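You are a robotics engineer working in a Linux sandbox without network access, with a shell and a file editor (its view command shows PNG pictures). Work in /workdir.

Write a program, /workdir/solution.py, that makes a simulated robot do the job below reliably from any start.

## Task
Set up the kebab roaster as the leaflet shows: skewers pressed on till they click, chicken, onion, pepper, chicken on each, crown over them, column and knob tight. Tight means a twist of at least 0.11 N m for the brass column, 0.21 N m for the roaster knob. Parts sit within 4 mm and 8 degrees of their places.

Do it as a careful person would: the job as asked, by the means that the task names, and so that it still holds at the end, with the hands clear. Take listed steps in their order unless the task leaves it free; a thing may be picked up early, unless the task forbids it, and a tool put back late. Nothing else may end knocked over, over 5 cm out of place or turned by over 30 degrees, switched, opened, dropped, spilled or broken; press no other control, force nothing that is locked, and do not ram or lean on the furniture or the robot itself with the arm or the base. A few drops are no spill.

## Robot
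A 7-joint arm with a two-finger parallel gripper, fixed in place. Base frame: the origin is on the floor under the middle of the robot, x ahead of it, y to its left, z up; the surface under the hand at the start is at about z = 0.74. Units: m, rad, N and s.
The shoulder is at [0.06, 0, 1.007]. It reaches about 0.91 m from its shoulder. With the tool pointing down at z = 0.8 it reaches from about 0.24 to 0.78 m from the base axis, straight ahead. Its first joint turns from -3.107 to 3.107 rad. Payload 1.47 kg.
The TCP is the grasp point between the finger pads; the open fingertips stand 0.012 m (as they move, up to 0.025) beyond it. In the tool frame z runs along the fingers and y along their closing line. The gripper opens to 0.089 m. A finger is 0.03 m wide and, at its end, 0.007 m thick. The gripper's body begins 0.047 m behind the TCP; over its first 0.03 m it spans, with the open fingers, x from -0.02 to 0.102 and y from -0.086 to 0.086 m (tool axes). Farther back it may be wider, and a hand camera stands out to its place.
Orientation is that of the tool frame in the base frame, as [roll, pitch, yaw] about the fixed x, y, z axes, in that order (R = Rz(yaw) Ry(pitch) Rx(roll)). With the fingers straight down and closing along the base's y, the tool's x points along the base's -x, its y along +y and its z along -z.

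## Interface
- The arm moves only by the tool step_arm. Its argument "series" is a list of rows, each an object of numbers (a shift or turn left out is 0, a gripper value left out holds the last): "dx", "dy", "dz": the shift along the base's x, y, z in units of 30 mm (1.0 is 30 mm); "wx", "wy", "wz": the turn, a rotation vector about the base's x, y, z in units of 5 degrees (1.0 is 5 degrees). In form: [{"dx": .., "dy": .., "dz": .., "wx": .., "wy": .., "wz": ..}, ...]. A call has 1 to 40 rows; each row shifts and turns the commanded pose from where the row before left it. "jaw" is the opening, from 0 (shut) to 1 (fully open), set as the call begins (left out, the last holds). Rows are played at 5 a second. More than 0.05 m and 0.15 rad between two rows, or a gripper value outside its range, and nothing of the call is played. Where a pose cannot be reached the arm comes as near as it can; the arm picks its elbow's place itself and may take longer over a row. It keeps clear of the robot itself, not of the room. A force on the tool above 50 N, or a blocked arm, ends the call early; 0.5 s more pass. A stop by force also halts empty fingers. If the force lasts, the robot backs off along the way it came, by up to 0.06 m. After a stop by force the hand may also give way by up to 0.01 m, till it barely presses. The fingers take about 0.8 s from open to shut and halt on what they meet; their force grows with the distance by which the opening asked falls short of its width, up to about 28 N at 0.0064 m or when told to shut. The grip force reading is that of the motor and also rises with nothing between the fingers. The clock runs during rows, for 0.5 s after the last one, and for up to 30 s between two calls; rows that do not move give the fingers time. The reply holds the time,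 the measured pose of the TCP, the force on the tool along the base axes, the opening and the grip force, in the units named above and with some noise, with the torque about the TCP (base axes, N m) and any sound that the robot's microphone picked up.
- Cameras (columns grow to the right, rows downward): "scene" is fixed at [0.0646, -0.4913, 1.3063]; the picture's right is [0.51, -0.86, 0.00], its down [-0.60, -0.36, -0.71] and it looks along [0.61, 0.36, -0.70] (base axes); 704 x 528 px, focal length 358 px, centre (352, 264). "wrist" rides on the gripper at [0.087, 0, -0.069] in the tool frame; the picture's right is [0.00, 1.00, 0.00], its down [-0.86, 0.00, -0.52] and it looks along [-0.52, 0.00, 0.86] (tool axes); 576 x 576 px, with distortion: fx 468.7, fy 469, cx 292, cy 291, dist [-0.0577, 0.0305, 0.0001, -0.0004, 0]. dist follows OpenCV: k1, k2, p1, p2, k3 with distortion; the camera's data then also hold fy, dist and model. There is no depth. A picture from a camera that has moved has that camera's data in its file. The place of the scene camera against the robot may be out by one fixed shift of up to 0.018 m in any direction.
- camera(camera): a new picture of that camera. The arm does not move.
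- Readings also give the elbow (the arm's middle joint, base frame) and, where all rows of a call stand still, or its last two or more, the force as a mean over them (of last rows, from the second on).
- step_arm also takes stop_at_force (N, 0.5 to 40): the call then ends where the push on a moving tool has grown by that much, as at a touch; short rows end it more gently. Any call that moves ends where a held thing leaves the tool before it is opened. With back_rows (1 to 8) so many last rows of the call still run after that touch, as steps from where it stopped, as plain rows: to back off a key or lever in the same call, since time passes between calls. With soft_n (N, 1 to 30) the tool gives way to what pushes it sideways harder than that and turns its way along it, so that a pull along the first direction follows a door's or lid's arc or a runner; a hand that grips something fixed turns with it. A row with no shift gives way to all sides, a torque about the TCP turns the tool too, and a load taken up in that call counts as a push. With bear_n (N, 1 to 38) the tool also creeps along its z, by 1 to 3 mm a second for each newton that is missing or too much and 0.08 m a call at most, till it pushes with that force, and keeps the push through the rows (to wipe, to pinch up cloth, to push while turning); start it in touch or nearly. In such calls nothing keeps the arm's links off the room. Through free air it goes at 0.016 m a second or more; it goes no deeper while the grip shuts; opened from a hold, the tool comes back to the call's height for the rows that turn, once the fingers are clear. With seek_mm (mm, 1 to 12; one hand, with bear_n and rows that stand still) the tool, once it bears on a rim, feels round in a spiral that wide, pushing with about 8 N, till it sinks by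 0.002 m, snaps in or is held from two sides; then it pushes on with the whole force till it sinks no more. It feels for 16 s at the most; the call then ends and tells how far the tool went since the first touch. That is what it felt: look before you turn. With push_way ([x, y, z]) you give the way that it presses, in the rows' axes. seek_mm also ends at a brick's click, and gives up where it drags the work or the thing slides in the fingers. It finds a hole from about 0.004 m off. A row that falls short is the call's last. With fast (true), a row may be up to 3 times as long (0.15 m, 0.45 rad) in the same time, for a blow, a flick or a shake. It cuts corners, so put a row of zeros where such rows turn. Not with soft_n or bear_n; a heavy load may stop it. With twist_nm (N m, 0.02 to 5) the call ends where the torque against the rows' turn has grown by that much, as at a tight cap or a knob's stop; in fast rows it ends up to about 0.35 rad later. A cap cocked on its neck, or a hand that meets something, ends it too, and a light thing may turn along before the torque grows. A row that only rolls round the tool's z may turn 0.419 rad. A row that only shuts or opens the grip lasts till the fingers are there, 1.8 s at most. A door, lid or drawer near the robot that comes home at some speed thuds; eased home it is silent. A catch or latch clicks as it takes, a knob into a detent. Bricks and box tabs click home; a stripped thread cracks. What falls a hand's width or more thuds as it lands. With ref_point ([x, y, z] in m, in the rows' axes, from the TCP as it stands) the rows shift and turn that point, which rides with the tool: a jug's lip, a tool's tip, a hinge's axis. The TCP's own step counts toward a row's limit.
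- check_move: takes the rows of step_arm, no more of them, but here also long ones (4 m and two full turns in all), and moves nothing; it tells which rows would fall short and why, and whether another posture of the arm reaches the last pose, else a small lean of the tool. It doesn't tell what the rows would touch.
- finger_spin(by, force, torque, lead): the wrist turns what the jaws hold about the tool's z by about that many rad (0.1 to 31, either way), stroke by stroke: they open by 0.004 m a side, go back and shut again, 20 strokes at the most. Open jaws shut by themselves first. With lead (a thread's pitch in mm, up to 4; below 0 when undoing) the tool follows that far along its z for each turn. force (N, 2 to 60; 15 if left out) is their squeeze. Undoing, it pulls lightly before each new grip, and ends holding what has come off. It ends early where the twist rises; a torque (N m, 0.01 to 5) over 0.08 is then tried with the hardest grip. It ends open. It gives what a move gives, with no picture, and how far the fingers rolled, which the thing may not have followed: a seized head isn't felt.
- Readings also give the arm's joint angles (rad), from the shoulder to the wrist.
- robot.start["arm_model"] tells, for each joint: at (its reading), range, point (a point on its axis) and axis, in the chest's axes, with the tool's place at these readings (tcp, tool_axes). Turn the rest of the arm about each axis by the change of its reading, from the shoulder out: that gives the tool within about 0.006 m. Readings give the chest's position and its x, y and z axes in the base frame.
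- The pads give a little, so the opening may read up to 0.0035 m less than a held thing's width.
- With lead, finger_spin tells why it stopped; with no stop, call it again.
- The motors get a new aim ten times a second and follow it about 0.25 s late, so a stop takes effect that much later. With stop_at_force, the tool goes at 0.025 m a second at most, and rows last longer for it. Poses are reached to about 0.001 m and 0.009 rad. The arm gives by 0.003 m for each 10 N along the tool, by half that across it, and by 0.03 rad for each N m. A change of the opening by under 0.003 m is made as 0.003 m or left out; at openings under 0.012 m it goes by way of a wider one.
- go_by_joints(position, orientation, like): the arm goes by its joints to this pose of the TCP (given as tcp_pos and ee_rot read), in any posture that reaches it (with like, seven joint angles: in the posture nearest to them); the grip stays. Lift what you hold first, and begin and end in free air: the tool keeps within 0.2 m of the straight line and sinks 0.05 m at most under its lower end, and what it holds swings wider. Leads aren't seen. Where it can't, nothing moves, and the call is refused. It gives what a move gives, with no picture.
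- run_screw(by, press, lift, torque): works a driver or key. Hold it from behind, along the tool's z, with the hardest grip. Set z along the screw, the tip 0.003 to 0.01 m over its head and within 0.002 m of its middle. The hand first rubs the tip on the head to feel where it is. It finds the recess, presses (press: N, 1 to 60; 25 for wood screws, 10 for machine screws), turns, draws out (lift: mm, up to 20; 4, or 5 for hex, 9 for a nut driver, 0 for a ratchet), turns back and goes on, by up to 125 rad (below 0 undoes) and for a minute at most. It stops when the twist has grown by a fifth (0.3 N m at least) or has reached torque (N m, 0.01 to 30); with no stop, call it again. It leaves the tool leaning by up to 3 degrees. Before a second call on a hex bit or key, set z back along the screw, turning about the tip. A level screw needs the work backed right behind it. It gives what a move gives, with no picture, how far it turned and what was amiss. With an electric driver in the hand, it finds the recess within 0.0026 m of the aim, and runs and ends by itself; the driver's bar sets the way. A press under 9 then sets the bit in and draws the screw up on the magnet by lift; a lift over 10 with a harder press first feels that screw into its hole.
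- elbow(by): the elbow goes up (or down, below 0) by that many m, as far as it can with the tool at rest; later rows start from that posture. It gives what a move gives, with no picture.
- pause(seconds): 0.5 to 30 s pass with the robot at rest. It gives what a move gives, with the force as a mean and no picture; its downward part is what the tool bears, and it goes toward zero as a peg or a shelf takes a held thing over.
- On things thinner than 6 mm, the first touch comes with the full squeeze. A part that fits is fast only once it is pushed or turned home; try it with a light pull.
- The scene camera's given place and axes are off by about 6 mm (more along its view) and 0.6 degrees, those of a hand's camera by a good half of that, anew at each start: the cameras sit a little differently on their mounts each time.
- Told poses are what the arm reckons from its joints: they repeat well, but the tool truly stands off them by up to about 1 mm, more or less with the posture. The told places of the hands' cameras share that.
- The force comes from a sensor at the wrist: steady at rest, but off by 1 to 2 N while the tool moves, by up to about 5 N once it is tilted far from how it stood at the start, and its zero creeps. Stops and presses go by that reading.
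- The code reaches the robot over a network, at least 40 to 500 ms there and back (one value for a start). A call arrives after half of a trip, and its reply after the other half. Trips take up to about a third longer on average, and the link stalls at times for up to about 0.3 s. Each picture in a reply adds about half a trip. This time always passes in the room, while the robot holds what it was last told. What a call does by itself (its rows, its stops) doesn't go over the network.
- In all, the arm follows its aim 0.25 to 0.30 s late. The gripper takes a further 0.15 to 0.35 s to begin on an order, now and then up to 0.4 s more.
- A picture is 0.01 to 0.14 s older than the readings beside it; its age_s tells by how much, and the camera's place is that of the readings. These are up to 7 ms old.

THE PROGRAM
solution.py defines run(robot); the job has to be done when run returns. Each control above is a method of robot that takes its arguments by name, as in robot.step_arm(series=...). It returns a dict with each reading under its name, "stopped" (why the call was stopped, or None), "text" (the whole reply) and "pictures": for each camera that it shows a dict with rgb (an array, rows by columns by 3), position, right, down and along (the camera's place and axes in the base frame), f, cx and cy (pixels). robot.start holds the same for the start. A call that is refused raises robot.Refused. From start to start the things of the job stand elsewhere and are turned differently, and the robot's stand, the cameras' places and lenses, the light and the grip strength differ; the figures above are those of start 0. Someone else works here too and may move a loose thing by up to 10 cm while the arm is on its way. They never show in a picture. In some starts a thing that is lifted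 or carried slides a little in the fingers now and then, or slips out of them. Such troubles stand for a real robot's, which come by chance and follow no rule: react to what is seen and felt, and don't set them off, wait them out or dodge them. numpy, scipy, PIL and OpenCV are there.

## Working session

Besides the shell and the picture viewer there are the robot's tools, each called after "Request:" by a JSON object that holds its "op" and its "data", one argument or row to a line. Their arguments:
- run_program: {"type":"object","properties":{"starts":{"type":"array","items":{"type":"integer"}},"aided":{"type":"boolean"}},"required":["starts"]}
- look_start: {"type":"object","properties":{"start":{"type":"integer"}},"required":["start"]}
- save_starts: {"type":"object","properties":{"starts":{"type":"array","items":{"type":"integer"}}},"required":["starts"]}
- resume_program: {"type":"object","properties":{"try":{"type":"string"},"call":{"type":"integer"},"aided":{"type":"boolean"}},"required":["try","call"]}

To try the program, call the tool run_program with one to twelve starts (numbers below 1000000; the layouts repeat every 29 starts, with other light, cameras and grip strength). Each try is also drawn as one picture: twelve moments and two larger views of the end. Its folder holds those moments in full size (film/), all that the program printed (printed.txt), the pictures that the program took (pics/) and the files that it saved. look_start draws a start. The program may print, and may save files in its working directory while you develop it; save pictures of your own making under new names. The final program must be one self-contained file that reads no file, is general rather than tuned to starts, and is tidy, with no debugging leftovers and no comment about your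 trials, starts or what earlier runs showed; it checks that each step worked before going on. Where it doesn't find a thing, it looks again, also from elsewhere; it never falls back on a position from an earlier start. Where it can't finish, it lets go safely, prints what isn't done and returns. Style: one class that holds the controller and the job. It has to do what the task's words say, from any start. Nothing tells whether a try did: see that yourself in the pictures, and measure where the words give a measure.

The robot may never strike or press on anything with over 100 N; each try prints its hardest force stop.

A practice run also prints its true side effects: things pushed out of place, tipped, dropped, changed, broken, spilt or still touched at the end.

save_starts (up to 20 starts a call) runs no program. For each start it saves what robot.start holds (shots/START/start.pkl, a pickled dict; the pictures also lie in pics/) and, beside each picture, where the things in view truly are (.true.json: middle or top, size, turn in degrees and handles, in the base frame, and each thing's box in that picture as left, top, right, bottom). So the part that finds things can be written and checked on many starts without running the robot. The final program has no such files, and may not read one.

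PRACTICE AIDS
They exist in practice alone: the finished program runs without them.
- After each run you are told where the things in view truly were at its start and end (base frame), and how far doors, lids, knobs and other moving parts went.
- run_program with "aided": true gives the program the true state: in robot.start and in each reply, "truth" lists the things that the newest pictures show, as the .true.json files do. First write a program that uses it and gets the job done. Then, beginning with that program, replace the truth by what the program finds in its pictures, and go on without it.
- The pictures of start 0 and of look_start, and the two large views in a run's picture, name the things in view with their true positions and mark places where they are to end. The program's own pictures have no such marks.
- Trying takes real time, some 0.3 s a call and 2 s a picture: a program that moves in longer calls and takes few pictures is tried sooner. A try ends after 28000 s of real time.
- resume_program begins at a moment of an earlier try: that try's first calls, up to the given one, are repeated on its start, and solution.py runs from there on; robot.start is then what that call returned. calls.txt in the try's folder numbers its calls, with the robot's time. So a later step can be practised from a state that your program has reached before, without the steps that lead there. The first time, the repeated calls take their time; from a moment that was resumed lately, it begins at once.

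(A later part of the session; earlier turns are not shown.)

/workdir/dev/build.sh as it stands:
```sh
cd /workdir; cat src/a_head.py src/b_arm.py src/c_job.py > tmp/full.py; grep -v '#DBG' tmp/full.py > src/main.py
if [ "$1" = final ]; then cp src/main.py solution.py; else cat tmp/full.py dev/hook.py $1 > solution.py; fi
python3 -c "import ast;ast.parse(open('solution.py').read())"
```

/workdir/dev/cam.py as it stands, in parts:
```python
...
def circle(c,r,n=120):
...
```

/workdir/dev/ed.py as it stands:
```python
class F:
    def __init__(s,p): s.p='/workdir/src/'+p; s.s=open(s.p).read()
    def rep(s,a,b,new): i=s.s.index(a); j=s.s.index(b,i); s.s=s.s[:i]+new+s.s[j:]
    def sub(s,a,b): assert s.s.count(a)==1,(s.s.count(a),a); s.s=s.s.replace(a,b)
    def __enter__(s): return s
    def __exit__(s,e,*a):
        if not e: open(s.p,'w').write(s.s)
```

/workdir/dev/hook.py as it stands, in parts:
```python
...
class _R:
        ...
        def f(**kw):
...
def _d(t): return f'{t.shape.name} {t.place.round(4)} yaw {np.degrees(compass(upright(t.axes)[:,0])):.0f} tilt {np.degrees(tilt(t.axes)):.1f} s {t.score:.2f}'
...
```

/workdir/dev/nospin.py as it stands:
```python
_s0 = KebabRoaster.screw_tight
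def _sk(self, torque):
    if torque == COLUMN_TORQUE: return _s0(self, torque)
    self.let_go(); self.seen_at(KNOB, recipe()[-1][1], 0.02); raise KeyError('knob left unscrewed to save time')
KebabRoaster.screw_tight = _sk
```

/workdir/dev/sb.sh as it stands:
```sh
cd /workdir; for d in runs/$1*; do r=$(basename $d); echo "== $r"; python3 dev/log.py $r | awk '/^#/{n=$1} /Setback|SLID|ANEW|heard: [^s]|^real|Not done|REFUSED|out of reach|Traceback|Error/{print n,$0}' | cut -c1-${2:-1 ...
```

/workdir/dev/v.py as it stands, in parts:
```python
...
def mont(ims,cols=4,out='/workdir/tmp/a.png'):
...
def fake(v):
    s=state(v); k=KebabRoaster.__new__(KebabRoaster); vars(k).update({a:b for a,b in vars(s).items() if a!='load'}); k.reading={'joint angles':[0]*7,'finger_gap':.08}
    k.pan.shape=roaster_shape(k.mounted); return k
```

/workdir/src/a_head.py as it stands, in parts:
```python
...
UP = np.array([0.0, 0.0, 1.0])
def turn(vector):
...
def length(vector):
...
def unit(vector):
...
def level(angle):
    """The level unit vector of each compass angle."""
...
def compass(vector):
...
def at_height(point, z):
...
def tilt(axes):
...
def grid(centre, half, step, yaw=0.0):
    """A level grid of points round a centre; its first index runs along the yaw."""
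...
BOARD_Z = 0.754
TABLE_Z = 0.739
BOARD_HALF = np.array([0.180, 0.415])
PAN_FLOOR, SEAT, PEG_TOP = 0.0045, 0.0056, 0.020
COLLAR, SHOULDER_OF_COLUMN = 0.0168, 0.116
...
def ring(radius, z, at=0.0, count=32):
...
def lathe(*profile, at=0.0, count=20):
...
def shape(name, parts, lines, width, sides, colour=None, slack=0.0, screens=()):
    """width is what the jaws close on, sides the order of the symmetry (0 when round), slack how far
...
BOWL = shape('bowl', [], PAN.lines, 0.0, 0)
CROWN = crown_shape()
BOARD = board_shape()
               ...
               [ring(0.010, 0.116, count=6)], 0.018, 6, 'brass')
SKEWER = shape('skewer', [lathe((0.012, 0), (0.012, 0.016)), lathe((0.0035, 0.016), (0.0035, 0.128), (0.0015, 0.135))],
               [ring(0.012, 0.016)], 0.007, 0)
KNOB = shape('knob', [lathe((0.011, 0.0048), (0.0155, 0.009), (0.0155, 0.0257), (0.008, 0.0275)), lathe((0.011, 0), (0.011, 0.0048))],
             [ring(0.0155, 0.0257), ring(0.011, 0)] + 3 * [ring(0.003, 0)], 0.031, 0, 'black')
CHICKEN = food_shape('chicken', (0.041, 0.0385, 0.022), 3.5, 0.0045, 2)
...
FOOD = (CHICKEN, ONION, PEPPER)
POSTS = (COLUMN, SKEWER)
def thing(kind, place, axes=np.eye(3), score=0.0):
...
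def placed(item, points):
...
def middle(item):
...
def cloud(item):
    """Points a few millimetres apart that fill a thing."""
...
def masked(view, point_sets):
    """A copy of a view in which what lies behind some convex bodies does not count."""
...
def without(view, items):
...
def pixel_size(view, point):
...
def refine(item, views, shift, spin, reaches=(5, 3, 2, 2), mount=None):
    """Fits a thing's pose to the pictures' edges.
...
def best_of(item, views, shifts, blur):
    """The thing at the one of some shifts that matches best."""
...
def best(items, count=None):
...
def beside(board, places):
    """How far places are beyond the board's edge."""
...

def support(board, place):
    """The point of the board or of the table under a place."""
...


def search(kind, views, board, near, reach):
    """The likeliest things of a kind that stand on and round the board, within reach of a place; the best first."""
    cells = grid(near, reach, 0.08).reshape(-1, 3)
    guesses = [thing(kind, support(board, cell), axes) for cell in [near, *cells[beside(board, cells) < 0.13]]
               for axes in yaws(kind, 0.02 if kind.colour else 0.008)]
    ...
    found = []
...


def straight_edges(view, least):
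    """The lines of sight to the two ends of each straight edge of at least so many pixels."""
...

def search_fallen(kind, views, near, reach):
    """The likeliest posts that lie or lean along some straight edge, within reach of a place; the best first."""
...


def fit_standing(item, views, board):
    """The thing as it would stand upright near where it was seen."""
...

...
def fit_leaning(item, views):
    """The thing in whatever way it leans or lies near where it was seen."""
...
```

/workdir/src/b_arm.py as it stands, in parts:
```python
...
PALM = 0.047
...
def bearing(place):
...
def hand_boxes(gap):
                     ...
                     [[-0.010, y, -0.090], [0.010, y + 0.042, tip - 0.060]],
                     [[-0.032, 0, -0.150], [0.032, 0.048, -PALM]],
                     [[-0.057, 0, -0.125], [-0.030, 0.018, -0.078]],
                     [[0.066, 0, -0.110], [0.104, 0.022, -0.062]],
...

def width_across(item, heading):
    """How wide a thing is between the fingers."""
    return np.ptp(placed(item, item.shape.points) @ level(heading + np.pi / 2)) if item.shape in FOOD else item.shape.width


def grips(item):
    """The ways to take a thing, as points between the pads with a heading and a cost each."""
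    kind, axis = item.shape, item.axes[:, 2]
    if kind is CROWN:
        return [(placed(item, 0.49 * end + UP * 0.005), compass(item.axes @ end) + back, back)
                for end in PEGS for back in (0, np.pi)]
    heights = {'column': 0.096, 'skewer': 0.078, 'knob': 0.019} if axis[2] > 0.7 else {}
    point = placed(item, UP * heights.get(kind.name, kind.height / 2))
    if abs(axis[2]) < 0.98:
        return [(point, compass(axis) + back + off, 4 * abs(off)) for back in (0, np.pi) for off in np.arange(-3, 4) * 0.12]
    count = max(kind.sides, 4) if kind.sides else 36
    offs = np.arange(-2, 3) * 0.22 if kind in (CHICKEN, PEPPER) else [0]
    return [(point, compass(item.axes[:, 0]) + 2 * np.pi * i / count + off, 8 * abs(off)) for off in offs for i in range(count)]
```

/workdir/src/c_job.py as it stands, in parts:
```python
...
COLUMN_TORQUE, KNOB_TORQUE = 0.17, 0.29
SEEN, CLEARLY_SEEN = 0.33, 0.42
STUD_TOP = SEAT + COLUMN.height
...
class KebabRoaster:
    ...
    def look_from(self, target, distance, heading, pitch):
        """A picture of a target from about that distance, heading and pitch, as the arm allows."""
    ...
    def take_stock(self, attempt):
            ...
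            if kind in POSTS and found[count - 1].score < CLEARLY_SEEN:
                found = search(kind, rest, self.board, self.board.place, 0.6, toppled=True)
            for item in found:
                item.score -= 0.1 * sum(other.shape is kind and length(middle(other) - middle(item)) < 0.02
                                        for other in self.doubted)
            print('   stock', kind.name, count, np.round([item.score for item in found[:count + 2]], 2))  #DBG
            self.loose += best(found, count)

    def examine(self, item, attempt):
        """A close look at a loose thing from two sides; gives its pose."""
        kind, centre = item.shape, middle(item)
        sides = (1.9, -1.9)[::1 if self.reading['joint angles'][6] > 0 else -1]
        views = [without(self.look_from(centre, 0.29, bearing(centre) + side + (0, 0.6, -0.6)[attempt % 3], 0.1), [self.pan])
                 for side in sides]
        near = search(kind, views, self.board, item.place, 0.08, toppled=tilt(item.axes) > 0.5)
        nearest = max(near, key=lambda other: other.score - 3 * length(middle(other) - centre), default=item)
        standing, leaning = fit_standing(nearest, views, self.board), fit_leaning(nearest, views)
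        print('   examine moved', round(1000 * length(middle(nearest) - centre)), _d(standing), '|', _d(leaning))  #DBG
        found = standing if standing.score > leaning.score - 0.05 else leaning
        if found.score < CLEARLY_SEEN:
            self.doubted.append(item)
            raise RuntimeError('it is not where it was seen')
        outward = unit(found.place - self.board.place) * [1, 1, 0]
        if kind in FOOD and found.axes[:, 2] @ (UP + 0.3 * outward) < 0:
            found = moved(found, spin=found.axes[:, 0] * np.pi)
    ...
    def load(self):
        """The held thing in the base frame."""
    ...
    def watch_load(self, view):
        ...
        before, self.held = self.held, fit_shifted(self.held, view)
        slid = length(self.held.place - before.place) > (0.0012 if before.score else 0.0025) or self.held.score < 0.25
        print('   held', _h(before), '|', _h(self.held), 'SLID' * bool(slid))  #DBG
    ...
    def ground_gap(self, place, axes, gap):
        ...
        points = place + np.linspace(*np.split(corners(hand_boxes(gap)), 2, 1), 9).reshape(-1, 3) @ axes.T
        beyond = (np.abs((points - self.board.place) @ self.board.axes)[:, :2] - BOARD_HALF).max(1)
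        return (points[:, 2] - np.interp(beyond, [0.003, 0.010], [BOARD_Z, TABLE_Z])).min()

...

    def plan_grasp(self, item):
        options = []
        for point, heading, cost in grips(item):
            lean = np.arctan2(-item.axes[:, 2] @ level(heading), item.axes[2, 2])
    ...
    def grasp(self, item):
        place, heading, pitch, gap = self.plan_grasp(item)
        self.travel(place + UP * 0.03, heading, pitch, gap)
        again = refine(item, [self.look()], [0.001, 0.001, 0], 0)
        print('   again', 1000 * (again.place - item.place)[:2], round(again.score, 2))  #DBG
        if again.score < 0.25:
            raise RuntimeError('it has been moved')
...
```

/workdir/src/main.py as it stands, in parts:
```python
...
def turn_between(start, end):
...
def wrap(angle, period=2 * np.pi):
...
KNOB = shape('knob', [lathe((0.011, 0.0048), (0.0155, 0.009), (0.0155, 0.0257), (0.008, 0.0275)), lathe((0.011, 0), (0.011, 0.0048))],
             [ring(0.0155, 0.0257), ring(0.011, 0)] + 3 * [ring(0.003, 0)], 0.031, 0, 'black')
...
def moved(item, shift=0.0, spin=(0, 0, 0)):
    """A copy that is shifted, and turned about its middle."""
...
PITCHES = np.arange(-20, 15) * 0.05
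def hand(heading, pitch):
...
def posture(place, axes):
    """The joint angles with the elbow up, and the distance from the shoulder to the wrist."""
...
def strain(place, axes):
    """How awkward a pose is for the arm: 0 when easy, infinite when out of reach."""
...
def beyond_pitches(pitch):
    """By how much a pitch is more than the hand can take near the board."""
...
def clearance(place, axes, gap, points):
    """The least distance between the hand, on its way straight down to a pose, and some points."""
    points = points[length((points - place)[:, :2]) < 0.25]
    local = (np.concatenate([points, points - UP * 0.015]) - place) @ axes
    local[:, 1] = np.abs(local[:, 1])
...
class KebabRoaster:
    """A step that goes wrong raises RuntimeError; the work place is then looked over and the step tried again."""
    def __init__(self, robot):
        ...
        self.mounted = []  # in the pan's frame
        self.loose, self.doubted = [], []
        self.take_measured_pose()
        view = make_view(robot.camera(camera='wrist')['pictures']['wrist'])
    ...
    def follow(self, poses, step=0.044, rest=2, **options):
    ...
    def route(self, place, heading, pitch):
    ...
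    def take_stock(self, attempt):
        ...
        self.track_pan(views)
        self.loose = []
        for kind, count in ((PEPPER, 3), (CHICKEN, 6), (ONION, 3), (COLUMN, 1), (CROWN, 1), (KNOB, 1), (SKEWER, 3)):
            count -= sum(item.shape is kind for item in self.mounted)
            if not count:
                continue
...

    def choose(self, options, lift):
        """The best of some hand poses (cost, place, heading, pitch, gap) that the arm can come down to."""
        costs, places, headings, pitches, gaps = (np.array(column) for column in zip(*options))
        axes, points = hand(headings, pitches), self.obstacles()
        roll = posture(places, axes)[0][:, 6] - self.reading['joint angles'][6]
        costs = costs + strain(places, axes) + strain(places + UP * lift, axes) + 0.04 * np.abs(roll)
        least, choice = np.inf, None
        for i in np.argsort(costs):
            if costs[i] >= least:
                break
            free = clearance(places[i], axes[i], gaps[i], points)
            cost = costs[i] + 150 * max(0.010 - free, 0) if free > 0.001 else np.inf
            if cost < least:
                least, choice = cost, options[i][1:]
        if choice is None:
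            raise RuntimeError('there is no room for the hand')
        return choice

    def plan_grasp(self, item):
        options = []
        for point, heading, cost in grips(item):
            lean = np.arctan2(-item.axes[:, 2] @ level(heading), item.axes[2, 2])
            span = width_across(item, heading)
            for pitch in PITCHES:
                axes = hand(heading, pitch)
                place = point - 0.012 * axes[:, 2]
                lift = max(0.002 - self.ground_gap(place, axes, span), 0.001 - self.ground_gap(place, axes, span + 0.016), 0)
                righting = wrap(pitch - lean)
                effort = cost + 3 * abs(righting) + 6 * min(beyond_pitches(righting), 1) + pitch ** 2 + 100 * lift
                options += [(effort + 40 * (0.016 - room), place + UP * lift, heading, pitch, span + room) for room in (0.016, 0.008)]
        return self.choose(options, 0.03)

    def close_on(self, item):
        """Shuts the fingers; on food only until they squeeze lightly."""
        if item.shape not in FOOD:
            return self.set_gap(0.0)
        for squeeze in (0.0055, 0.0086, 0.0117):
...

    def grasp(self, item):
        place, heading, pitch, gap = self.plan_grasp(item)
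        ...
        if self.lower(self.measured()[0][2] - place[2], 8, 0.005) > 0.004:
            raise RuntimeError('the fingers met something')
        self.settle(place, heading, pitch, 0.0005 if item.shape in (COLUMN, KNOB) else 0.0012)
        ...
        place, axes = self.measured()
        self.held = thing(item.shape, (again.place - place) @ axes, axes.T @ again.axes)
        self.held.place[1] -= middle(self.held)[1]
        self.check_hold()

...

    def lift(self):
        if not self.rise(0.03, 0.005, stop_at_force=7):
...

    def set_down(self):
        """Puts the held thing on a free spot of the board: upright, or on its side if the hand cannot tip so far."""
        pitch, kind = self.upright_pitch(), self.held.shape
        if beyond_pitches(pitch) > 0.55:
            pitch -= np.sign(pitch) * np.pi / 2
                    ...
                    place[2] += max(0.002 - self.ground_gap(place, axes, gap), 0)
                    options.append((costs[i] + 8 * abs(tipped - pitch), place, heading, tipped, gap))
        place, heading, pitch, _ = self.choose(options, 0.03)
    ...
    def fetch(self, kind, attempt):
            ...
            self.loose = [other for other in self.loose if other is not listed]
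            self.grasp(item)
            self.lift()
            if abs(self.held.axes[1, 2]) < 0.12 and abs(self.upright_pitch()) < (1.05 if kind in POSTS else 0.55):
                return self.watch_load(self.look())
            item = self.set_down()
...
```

View /workdir/tmp/a.png

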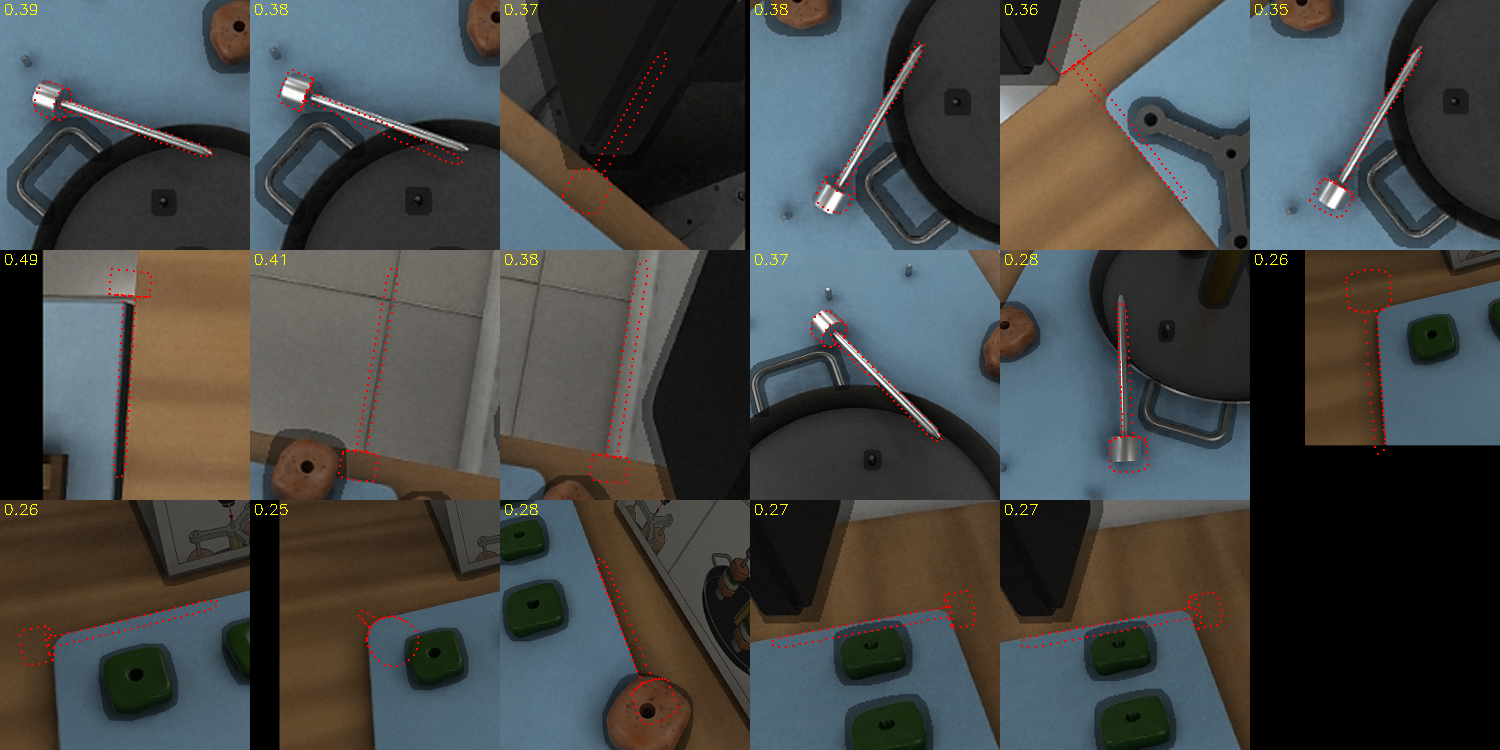

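```bash
cd /workdir/dev; cat > e.py <<'E'
from ed import F
with F('a_head.py') as f:
    f.rep("SKEWER = shape(","KNOB = shape(","""SKEWER = shape('skewer', [lathe((0.012, 0), (0.012, COLLAR)), lathe((0.0035, COLLAR), (0.0035, 0.128), (0.0015, 0.135))],
               [ring(0.012, COLLAR)], 0.007, 0)
""")
    f.rep("def search_fallen(","def fit_standing(",'''def search_fallen(kind, views, board, near, reach):
    """The likeliest posts that lie or lean along some straight edge, within reach of a place; the best first."""
    rim = placed(board, BOARD.lines[0])
    views = [masked(view, [np.array([a, b, at_height(a, TABLE_Z), at_height(b, TABLE_Z)]) for a, b in zip(rim, rim[1:])])
             for view in views]
    heights = BOARD_Z + np.array([-0.010, -0.002, 0.005, 0.012, 0.02, 0.028, 0.037, 0.048, 0.06, 0.075, 0.095, 0.12])
    slides, guesses = grid(np.zeros(3), (0.045, 0.5 * kind.width), 0.003).reshape(-1, 3)[:, :2], []
    for view in views:
        for sights in straight_edges(view, 0.04 / pixel_size(view, near)):
            across, along = unit(np.cross(*sights)), []
            ends = (view.place + np.outer((heights - view.place[2]) / min(sight[2], -0.01), sight) for sight in sights)
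            for a, b in product(*ends):
                centre = (a + b) / 2
                if length(b - a) < 0.15 and min(a[2], b[2]) < BOARD_Z + 0.04 and length(centre - near) < reach and on_table(board, centre):
                    for axis in unit(np.array([b - a, a - b])):
                        guess = thing(kind, centre - axis * kind.height / 2, np.stack([across, np.cross(axis, across), axis], 1))
                        along.append(best_of(guess, views, slides @ [axis, across], 0.0018))
            guesses += best(along, 2)
    found = best((refine(guess, views, 0.006, 0.2, (6, 4, 3, 2)) for guess in best(guesses, 40)), 40)
    return [item for i, item in enumerate(found) if all(length(middle(item) - middle(other)) > 0.06 for other in found[:i])]


''')
    f.sub("def support(board",'''def on_table(board, places):
    """Which places are near the board and not beyond the table's front edge."""
    return (beside(board, places) < 0.13) & ((places - board.place) @ board.axes[:, 0] > -BOARD_HALF[0] - 0.04)


def support(board''')
    f.sub("cells[beside(board, cells) < 0.13]","cells[on_table(board, cells + 0.03 * board.axes[:, 0]) | on_table(board, cells)]")
with F('b_arm.py') as f:
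    f.sub("""                     [[-0.032, 0, -0.150], [0.032, 0.048, -PALM]],
""","""                     [[-0.020, 0, -0.077], [0.020, 0.048, -PALM]],
                     [[-0.034, 0, -0.150], [0.034, 0.048, -0.075]],
""")
    i=f.s.index("def width_across"); f.s=f.s[:i]+'''def width_across(item, heading):
    """How wide a thing is between the fingers."""
    if item.shape in FOOD:
        return np.ptp(placed(item, item.shape.points) @ level(heading + np.pi / 2))
    askew = np.arcsin(abs(item.axes[:, 2] @ level(heading + np.pi / 2)))
    return item.shape.width / np.cos(askew) + 0.035 * np.tan(askew)


def grips(item, crowded):
    """The ways to take a thing, as points between the pads with a heading and a cost each.

    For a crowded place there are more of them: askew, and off the thing's middle.
    """
    kind, axis = item.shape, item.axes[:, 2]
    if kind is CROWN:
        return [(placed(item, share * end + UP * 0.005), compass(item.axes @ end) + back, back + 10 * (share - 0.49))
                for end in PEGS for back in (0, np.pi) for share in (0.49, 0.6)[:1 + crowded]]
    if axis[2] > 0.7:
        height = {'column': 0.096, 'skewer': 0.078, 'knob': 0.019}.get(kind.name, kind.height / 2)
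    else:
        height = 0.065 if kind in POSTS else kind.height / 2
    if abs(axis[2]) < 0.98:
        headings, offs = compass(axis) + np.array([0, np.pi]), np.arange(-3, 4) * 0.12
    else:
        count = max(kind.sides, 4) if kind.sides else 36
        headings = compass(item.axes[:, 0]) + np.arange(count) * 2 * np.pi / count
        offs = np.arange(-4, 5) * 0.16 if crowded and count == 4 else [0]
    ways = []
    for heading, off, slide in product(headings, offs, (0, -0.6, 0.6, -1, 1) if crowded else [0]):
        if kind in POSTS:
            point = placed(item, UP * np.clip(height + 0.045 * slide, 0.02 + COLLAR * (kind is SKEWER), 0.105))
        else:
            point = placed(item, UP * height) + slide * (0.02 if kind.sides else 0.011) * level(heading + off)
        ways.append((point, heading + off, 6 * abs(off) + 3 * abs(slide)))
    return ways
'''
with F('c_job.py') as f:
    f.sub("""                found = search(kind, rest, self.board, self.board.place, 0.6, toppled=True)
""","""                rest = [without(view, [item for item in found if item.score > CLEARLY_SEEN]) for view in rest]
                found += search_fallen(kind, rest, self.board, self.board.place, 0.6)
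""")
    f.sub("item.score for item in found[:count + 2]], 2)","item.score for item in best(found, count + 2)], 2)")
    f.rep("    def examine(","        outward = unit(found",'''    def examine(self, item, attempt):
        """A close look at a loose thing from several sides; gives its pose."""
        kind, centre = item.shape, middle(item)
        sides = ((1.7, np.pi, -1.7) if attempt else (1.9, -1.9))[::1 if self.reading['joint angles'][6] > 0 else -1]
        views = [without(self.look_from(centre, 0.29, bearing(centre) + side + (0, 0.5, -0.5)[attempt % 3], 0.1), [self.pan])
                 for side in sides]
        fallen = kind in POSTS and tilt(item.axes) > 0.3
        near = (search_fallen if fallen else search)(kind, views, self.board, centre, 0.08)
        nearest = max(near, key=lambda other: other.score - 3 * length(middle(other) - centre), default=item)
        standing, leaning = fit_standing(nearest, views, self.board), fit_leaning(nearest, views)
        print('   examine moved', round(1000 * length(middle(nearest) - centre)), _d(standing), '|', _d(leaning))  #DBG
        found = standing if standing.score > leaning.score - 0.05 else leaning
        if found.score < (FAINTLY_SEEN if fallen else CLEARLY_SEEN):
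            self.doubted.append(item)
            raise RuntimeError('it is not where it was seen')
''')
    f.sub("SEEN, CLEARLY_SEEN = 0.33, 0.42","FAINTLY_SEEN, SEEN, CLEARLY_SEEN = 0.25, 0.33, 0.42")
    f.sub("or self.held.score < 0.25","or self.held.score < FAINTLY_SEEN")
    f.sub("if again.score < 0.25:","if again.score < min(FAINTLY_SEEN, 0.4 * item.score):")
    f.sub("""        beyond = (np.abs((points - self.board.place) @ self.board.axes)[:, :2] - BOARD_HALF).max(1)
        return (points[:, 2] - np.interp(beyond, [0.003, 0.010], [BOARD_Z, TABLE_Z])).min()""",
"""        ground = np.interp(beside(self.board, points), [0.003, 0.010], [BOARD_Z, TABLE_Z])
        ground[length((points - self.pan.place)[:, :2]) < BOWL.radius] = BOARD_Z + PAN_FLOOR
        return (points[:, 2] - ground).min()""")
    f.sub("    def plan_grasp(self, item):","    def plan_grasp(self, item, crowded):")
    f.sub("in grips(item):","in grips(item, crowded):")
    f.sub("self.plan_grasp(item)\n","self.plan_grasp(item, True)\n")
E
python3 e.py; sh build.sh; sed -i 's/    k.pan.shape=roaster_shape(k.mounted); return k/    if not getattr(k,"leaflet",None): k.leaflet=thing(LEAFLET,placed(k.board,np.array([.25,0,-.015])),k.board.axes)\n    k.pan.shape=roaster_shape(k.mounted); return k/' v.py
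cat > t.py <<'E'
from v import *
rng=np.random.default_rng(0); ims=[]
for run,n in (('011_start93',369),):
    v=load(run,range(n,n+12))[0]; k=fake(v); print(run,k.pan.place,len(k.mounted)); k.loose=[]
    im=np.full((500,500,3),255,np.uint8); px=lambda p:tuple(int(x) for x in 250-2000*(p-k.pan.place)[1::-1])
    for p in cloud(k.pan): cv2.circle(im,px(p),1,(90,90,90))
    ok=0;N=0;t0=time.time()
    while N<45:
        kind=FOOD[N%3]; p=rng.uniform(-.085,.085,3)*[1,1,0]
        if length(p)>.083 or length(p)<.03 or length(PEGS-p).min()<(.042 if kind is CHICKEN else .032): continue
        it=thing(kind,placed(k.pan,p+UP*PAN_FLOOR),turn(UP*rng.uniform(0,6.3))); N+=1
        try: g=k.plan_grasp(it,True); ok+=1; c=(0,160,0) if abs(g[2])<.56 else (255,0,0); cv2.line(im,px(it.place),px(g[0]),c,1)
        except RuntimeError: c=(0,0,255)
        cv2.putText(im,kind.name[0],px(it.place),0,.5,c,2)
    print(ok,N,time.time()-t0); ims.append(im)
mont(ims,1)
E
time python3 t.py
```

```text
011_start93 [0.4923 0.3782 0.754 ] 12
33 45 405.717937707901
real	6m46.395s
user	6m44.772s
sys	0m0.150s
```

View /workdir/tmp/a.png

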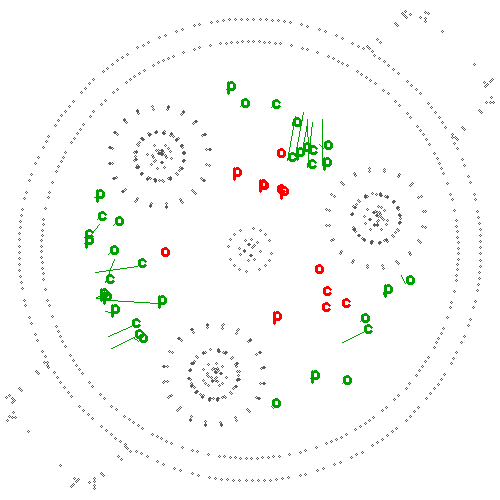

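```bash
cd /workdir/dev; cat > e.py <<'E'
from ed import F
with F('b_arm.py') as f:
    f.sub("np.concatenate([points, points - UP * 0.015])","np.concatenate([points - UP * above for above in (0, 0.015, 0.03)])")
with F('c_job.py') as f:
    f.rep("    def choose(","    def close_on",'''    def choose(self, options, lift):
        """The best of some hand poses (cost, place, heading, pitch, gap) that the arm can come down to."""
        costs, places, headings, pitches, gaps = (np.array(column) for column in zip(*options))
        axes, points = hand(headings, pitches), self.obstacles()
        roll = posture(places, axes)[0][:, 6] - self.reading['joint angles'][6]
        costs = costs + strain(places, axes) + strain(places + UP * lift, axes) + 0.04 * np.abs(roll)
        least, choice = np.inf, None
        for i in np.argsort(costs):
            if costs[i] >= least:
                break
            free = clearance(places[i], axes[i], gaps[i], points)
            cost = costs[i] + 8 * max(1 - free / 0.012, 0) ** 3 if free > 0.0005 else np.inf
            cost += 5 * sum(length(place - places[i]) < 0.01 and length(turn_between(way, axes[i])) < 0.3 for place, way in self.blocked)
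            if cost < least:
                least, choice = cost, options[i][1:]
                _free = free  #DBG
        print('   choose', round(least, 2), choice and np.hstack([*choice, _free]).round(3))  #DBG
        if choice is None:
            raise RuntimeError('there is no room for the hand')
        return choice

    def plan_grasp(self, item, crowded):
        options = []
        for point, heading, cost in grips(item, crowded):
            lean = np.arctan2(-item.axes[:, 2] @ level(heading), item.axes[2, 2])
            span = width_across(item, heading)
            for pitch in PITCHES:
                axes, righting = hand(heading, pitch), wrap(pitch - lean)
                place = point - 0.012 * axes[:, 2]
                lift = max(0.002 - self.ground_gap(place, axes, span), 0.001 - self.ground_gap(place, axes, span + 0.016), 0)
                effort = cost + 3 * abs(righting) + 6 * min(beyond_pitches(righting), 1) + pitch ** 2
                effort += 100 * lift if lift < 0.016 else np.inf
                options += [(effort + 40 * (0.016 - room), place + UP * lift, heading, pitch, span + room) for room in (0.016, 0.008)]
        return self.choose(options, 0.03)

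''')
    f.sub("    def grasp(self, item):","    def grasp(self, item, crowded=False):")
    f.sub("self.plan_grasp(item, True)","self.plan_grasp(item, crowded)")
    f.sub("""            raise RuntimeError('the fingers met something')""","""            self.blocked.append((place, hand(heading, pitch)))
            raise RuntimeError('the fingers met something')""")
    f.sub("        self.loose, self.doubted = [], []\n","""        self.loose = []
        self.doubted = []  # finds that a close look did not bear out
        self.blocked = []  # grips at which the fingers met something
""")
    f.sub("""        self.held.place[1] -= middle(self.held)[1]
""","""        self.held = between_pads(self.held)
""")
    f.sub("    def lift(self):",'''    def draw_clear(self):
        """Slides a piece that lies in the pan out from under the food, to the middle between two skewers."""
        centre = middle(self.load())
        if self.held.shape in (*FOOD, KNOB) and length(centre - self.pan.place) < BOWL.radius - 0.02:
            shift = min((placed(self.pan, -PEGS) - centre) * [1, 1, 0], key=length)
            self.follow([(self.place + shift + UP * 0.003, self.heading, self.pitch)], step=0.005, rest=0, stop_at_force=4)

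    def lift(self):''')
    f.sub("if beyond_pitches(pitch) > 0.55:","if beyond_pitches(pitch) > (0.05 if kind in POSTS else 0.55):")
    f.sub("""                    options.append((costs[i] + 8 * abs(tipped - pitch), place, heading, tipped, gap))""",
"""                    top_inward = max(-(axes @ self.held.axes[:, 2]) @ level(bearing(place)), 0)
                    options.append((costs[i] + 8 * abs(tipped - pitch) + top_inward, place, heading, tipped, gap))""")
    f.sub("""            self.grasp(item)
            self.lift()
            if abs(self.held.axes[1, 2]) < 0.12 and abs(self.upright_pitch()) < (1.05 if kind in POSTS else 0.55):
""","""            self.grasp(item, crowded=attempt > 0)
            self.draw_clear()
            self.lift()
            if self.well_held():
""")
    f.sub("    def set_down(self):",'''    def well_held(self):
        """Whether the held thing can go to its place as it sits in the hand."""
        if self.held.shape in POSTS:
            return beyond_pitches(self.upright_pitch()) < 0.05
        centred = self.held.shape is CROWN or abs(middle(self.held)[0]) < 0.010
        return centred and abs(self.held.axes[1, 2]) < 0.12 and abs(self.upright_pitch()) < 0.55

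    def set_down(self):''')
with F('b_arm.py') as f:
    f.sub("def grips(",'''def between_pads(held):
    """A thing, in the tool frame, as the closing fingers leave it: in the middle, and a post squared up."""
    held = moved(held, [0, -middle(held)[1], 0])
    axis = held.axes[:, 2]
    return moved(held, spin=np.cross(axis, unit(axis * [1, 0, 1]))) if held.shape in (*POSTS, KNOB) else held


def grips(''')
with F('c_job.py') as f:
    f.sub("""        self.held = thing(item.shape, (again.place - place) @ axes, axes.T @ again.axes)
        self.held = between_pads(self.held)
""","""        self.held = between_pads(thing(item.shape, (again.place - place) @ axes, axes.T @ again.axes))
""")
E
python3 e.py; cat > sc_drop.py <<'E'
_P = {'column': 1, 'skewer': 1, 'chicken': .4, 'onion': .5, 'pepper': .5, 'crown': 1, 'knob': 1}
_SPAN = (0.1, 0.95)
_t0 = KebabRoaster.travel; _done = set(); _rng = []
def _travel(self, place, heading, pitch, gap=None):
    n = len(self.mounted)
    if _s._getframe(1).f_code.co_name == 'line_up' and n not in _done:
        _done.add(n)
        if not _rng: _rng.append(np.random.default_rng(int(abs(self.mount[0]) * 1e9)))
        if _rng[0].random() < _P.get(self.held.shape.name, 0):
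            R = self.route(place, heading, pitch)
            way = np.cumsum(length(np.diff([self.place] + [r[0] for r in R], axis=0)))
            lo = .55 if self.held.shape in FOOD else _SPAN[0]
            i = max(int(np.searchsorted(way, way[-1] * _rng[0].uniform(lo, _SPAN[1]))) - 1, 0)
            print('DROP', self.held.shape.name, i, len(R))
            self.follow(R[:i]); self.follow(R[i:i + 4], jaw=1.0)
    return _t0(self, place, heading, pitch, gap)
_travel.__code__ = _travel.__code__.replace(co_name='w')
KebabRoaster.travel = _travel
E
sed -i 's/Setback|/Setback|DROP|/' sb.sh; sh build.sh "dev/sc_drop.py dev/nospin.py"
python3 -m pyflakes ../src/main.py 2>&1 | head
```

```text
python3.13: No module named pyflakes
```

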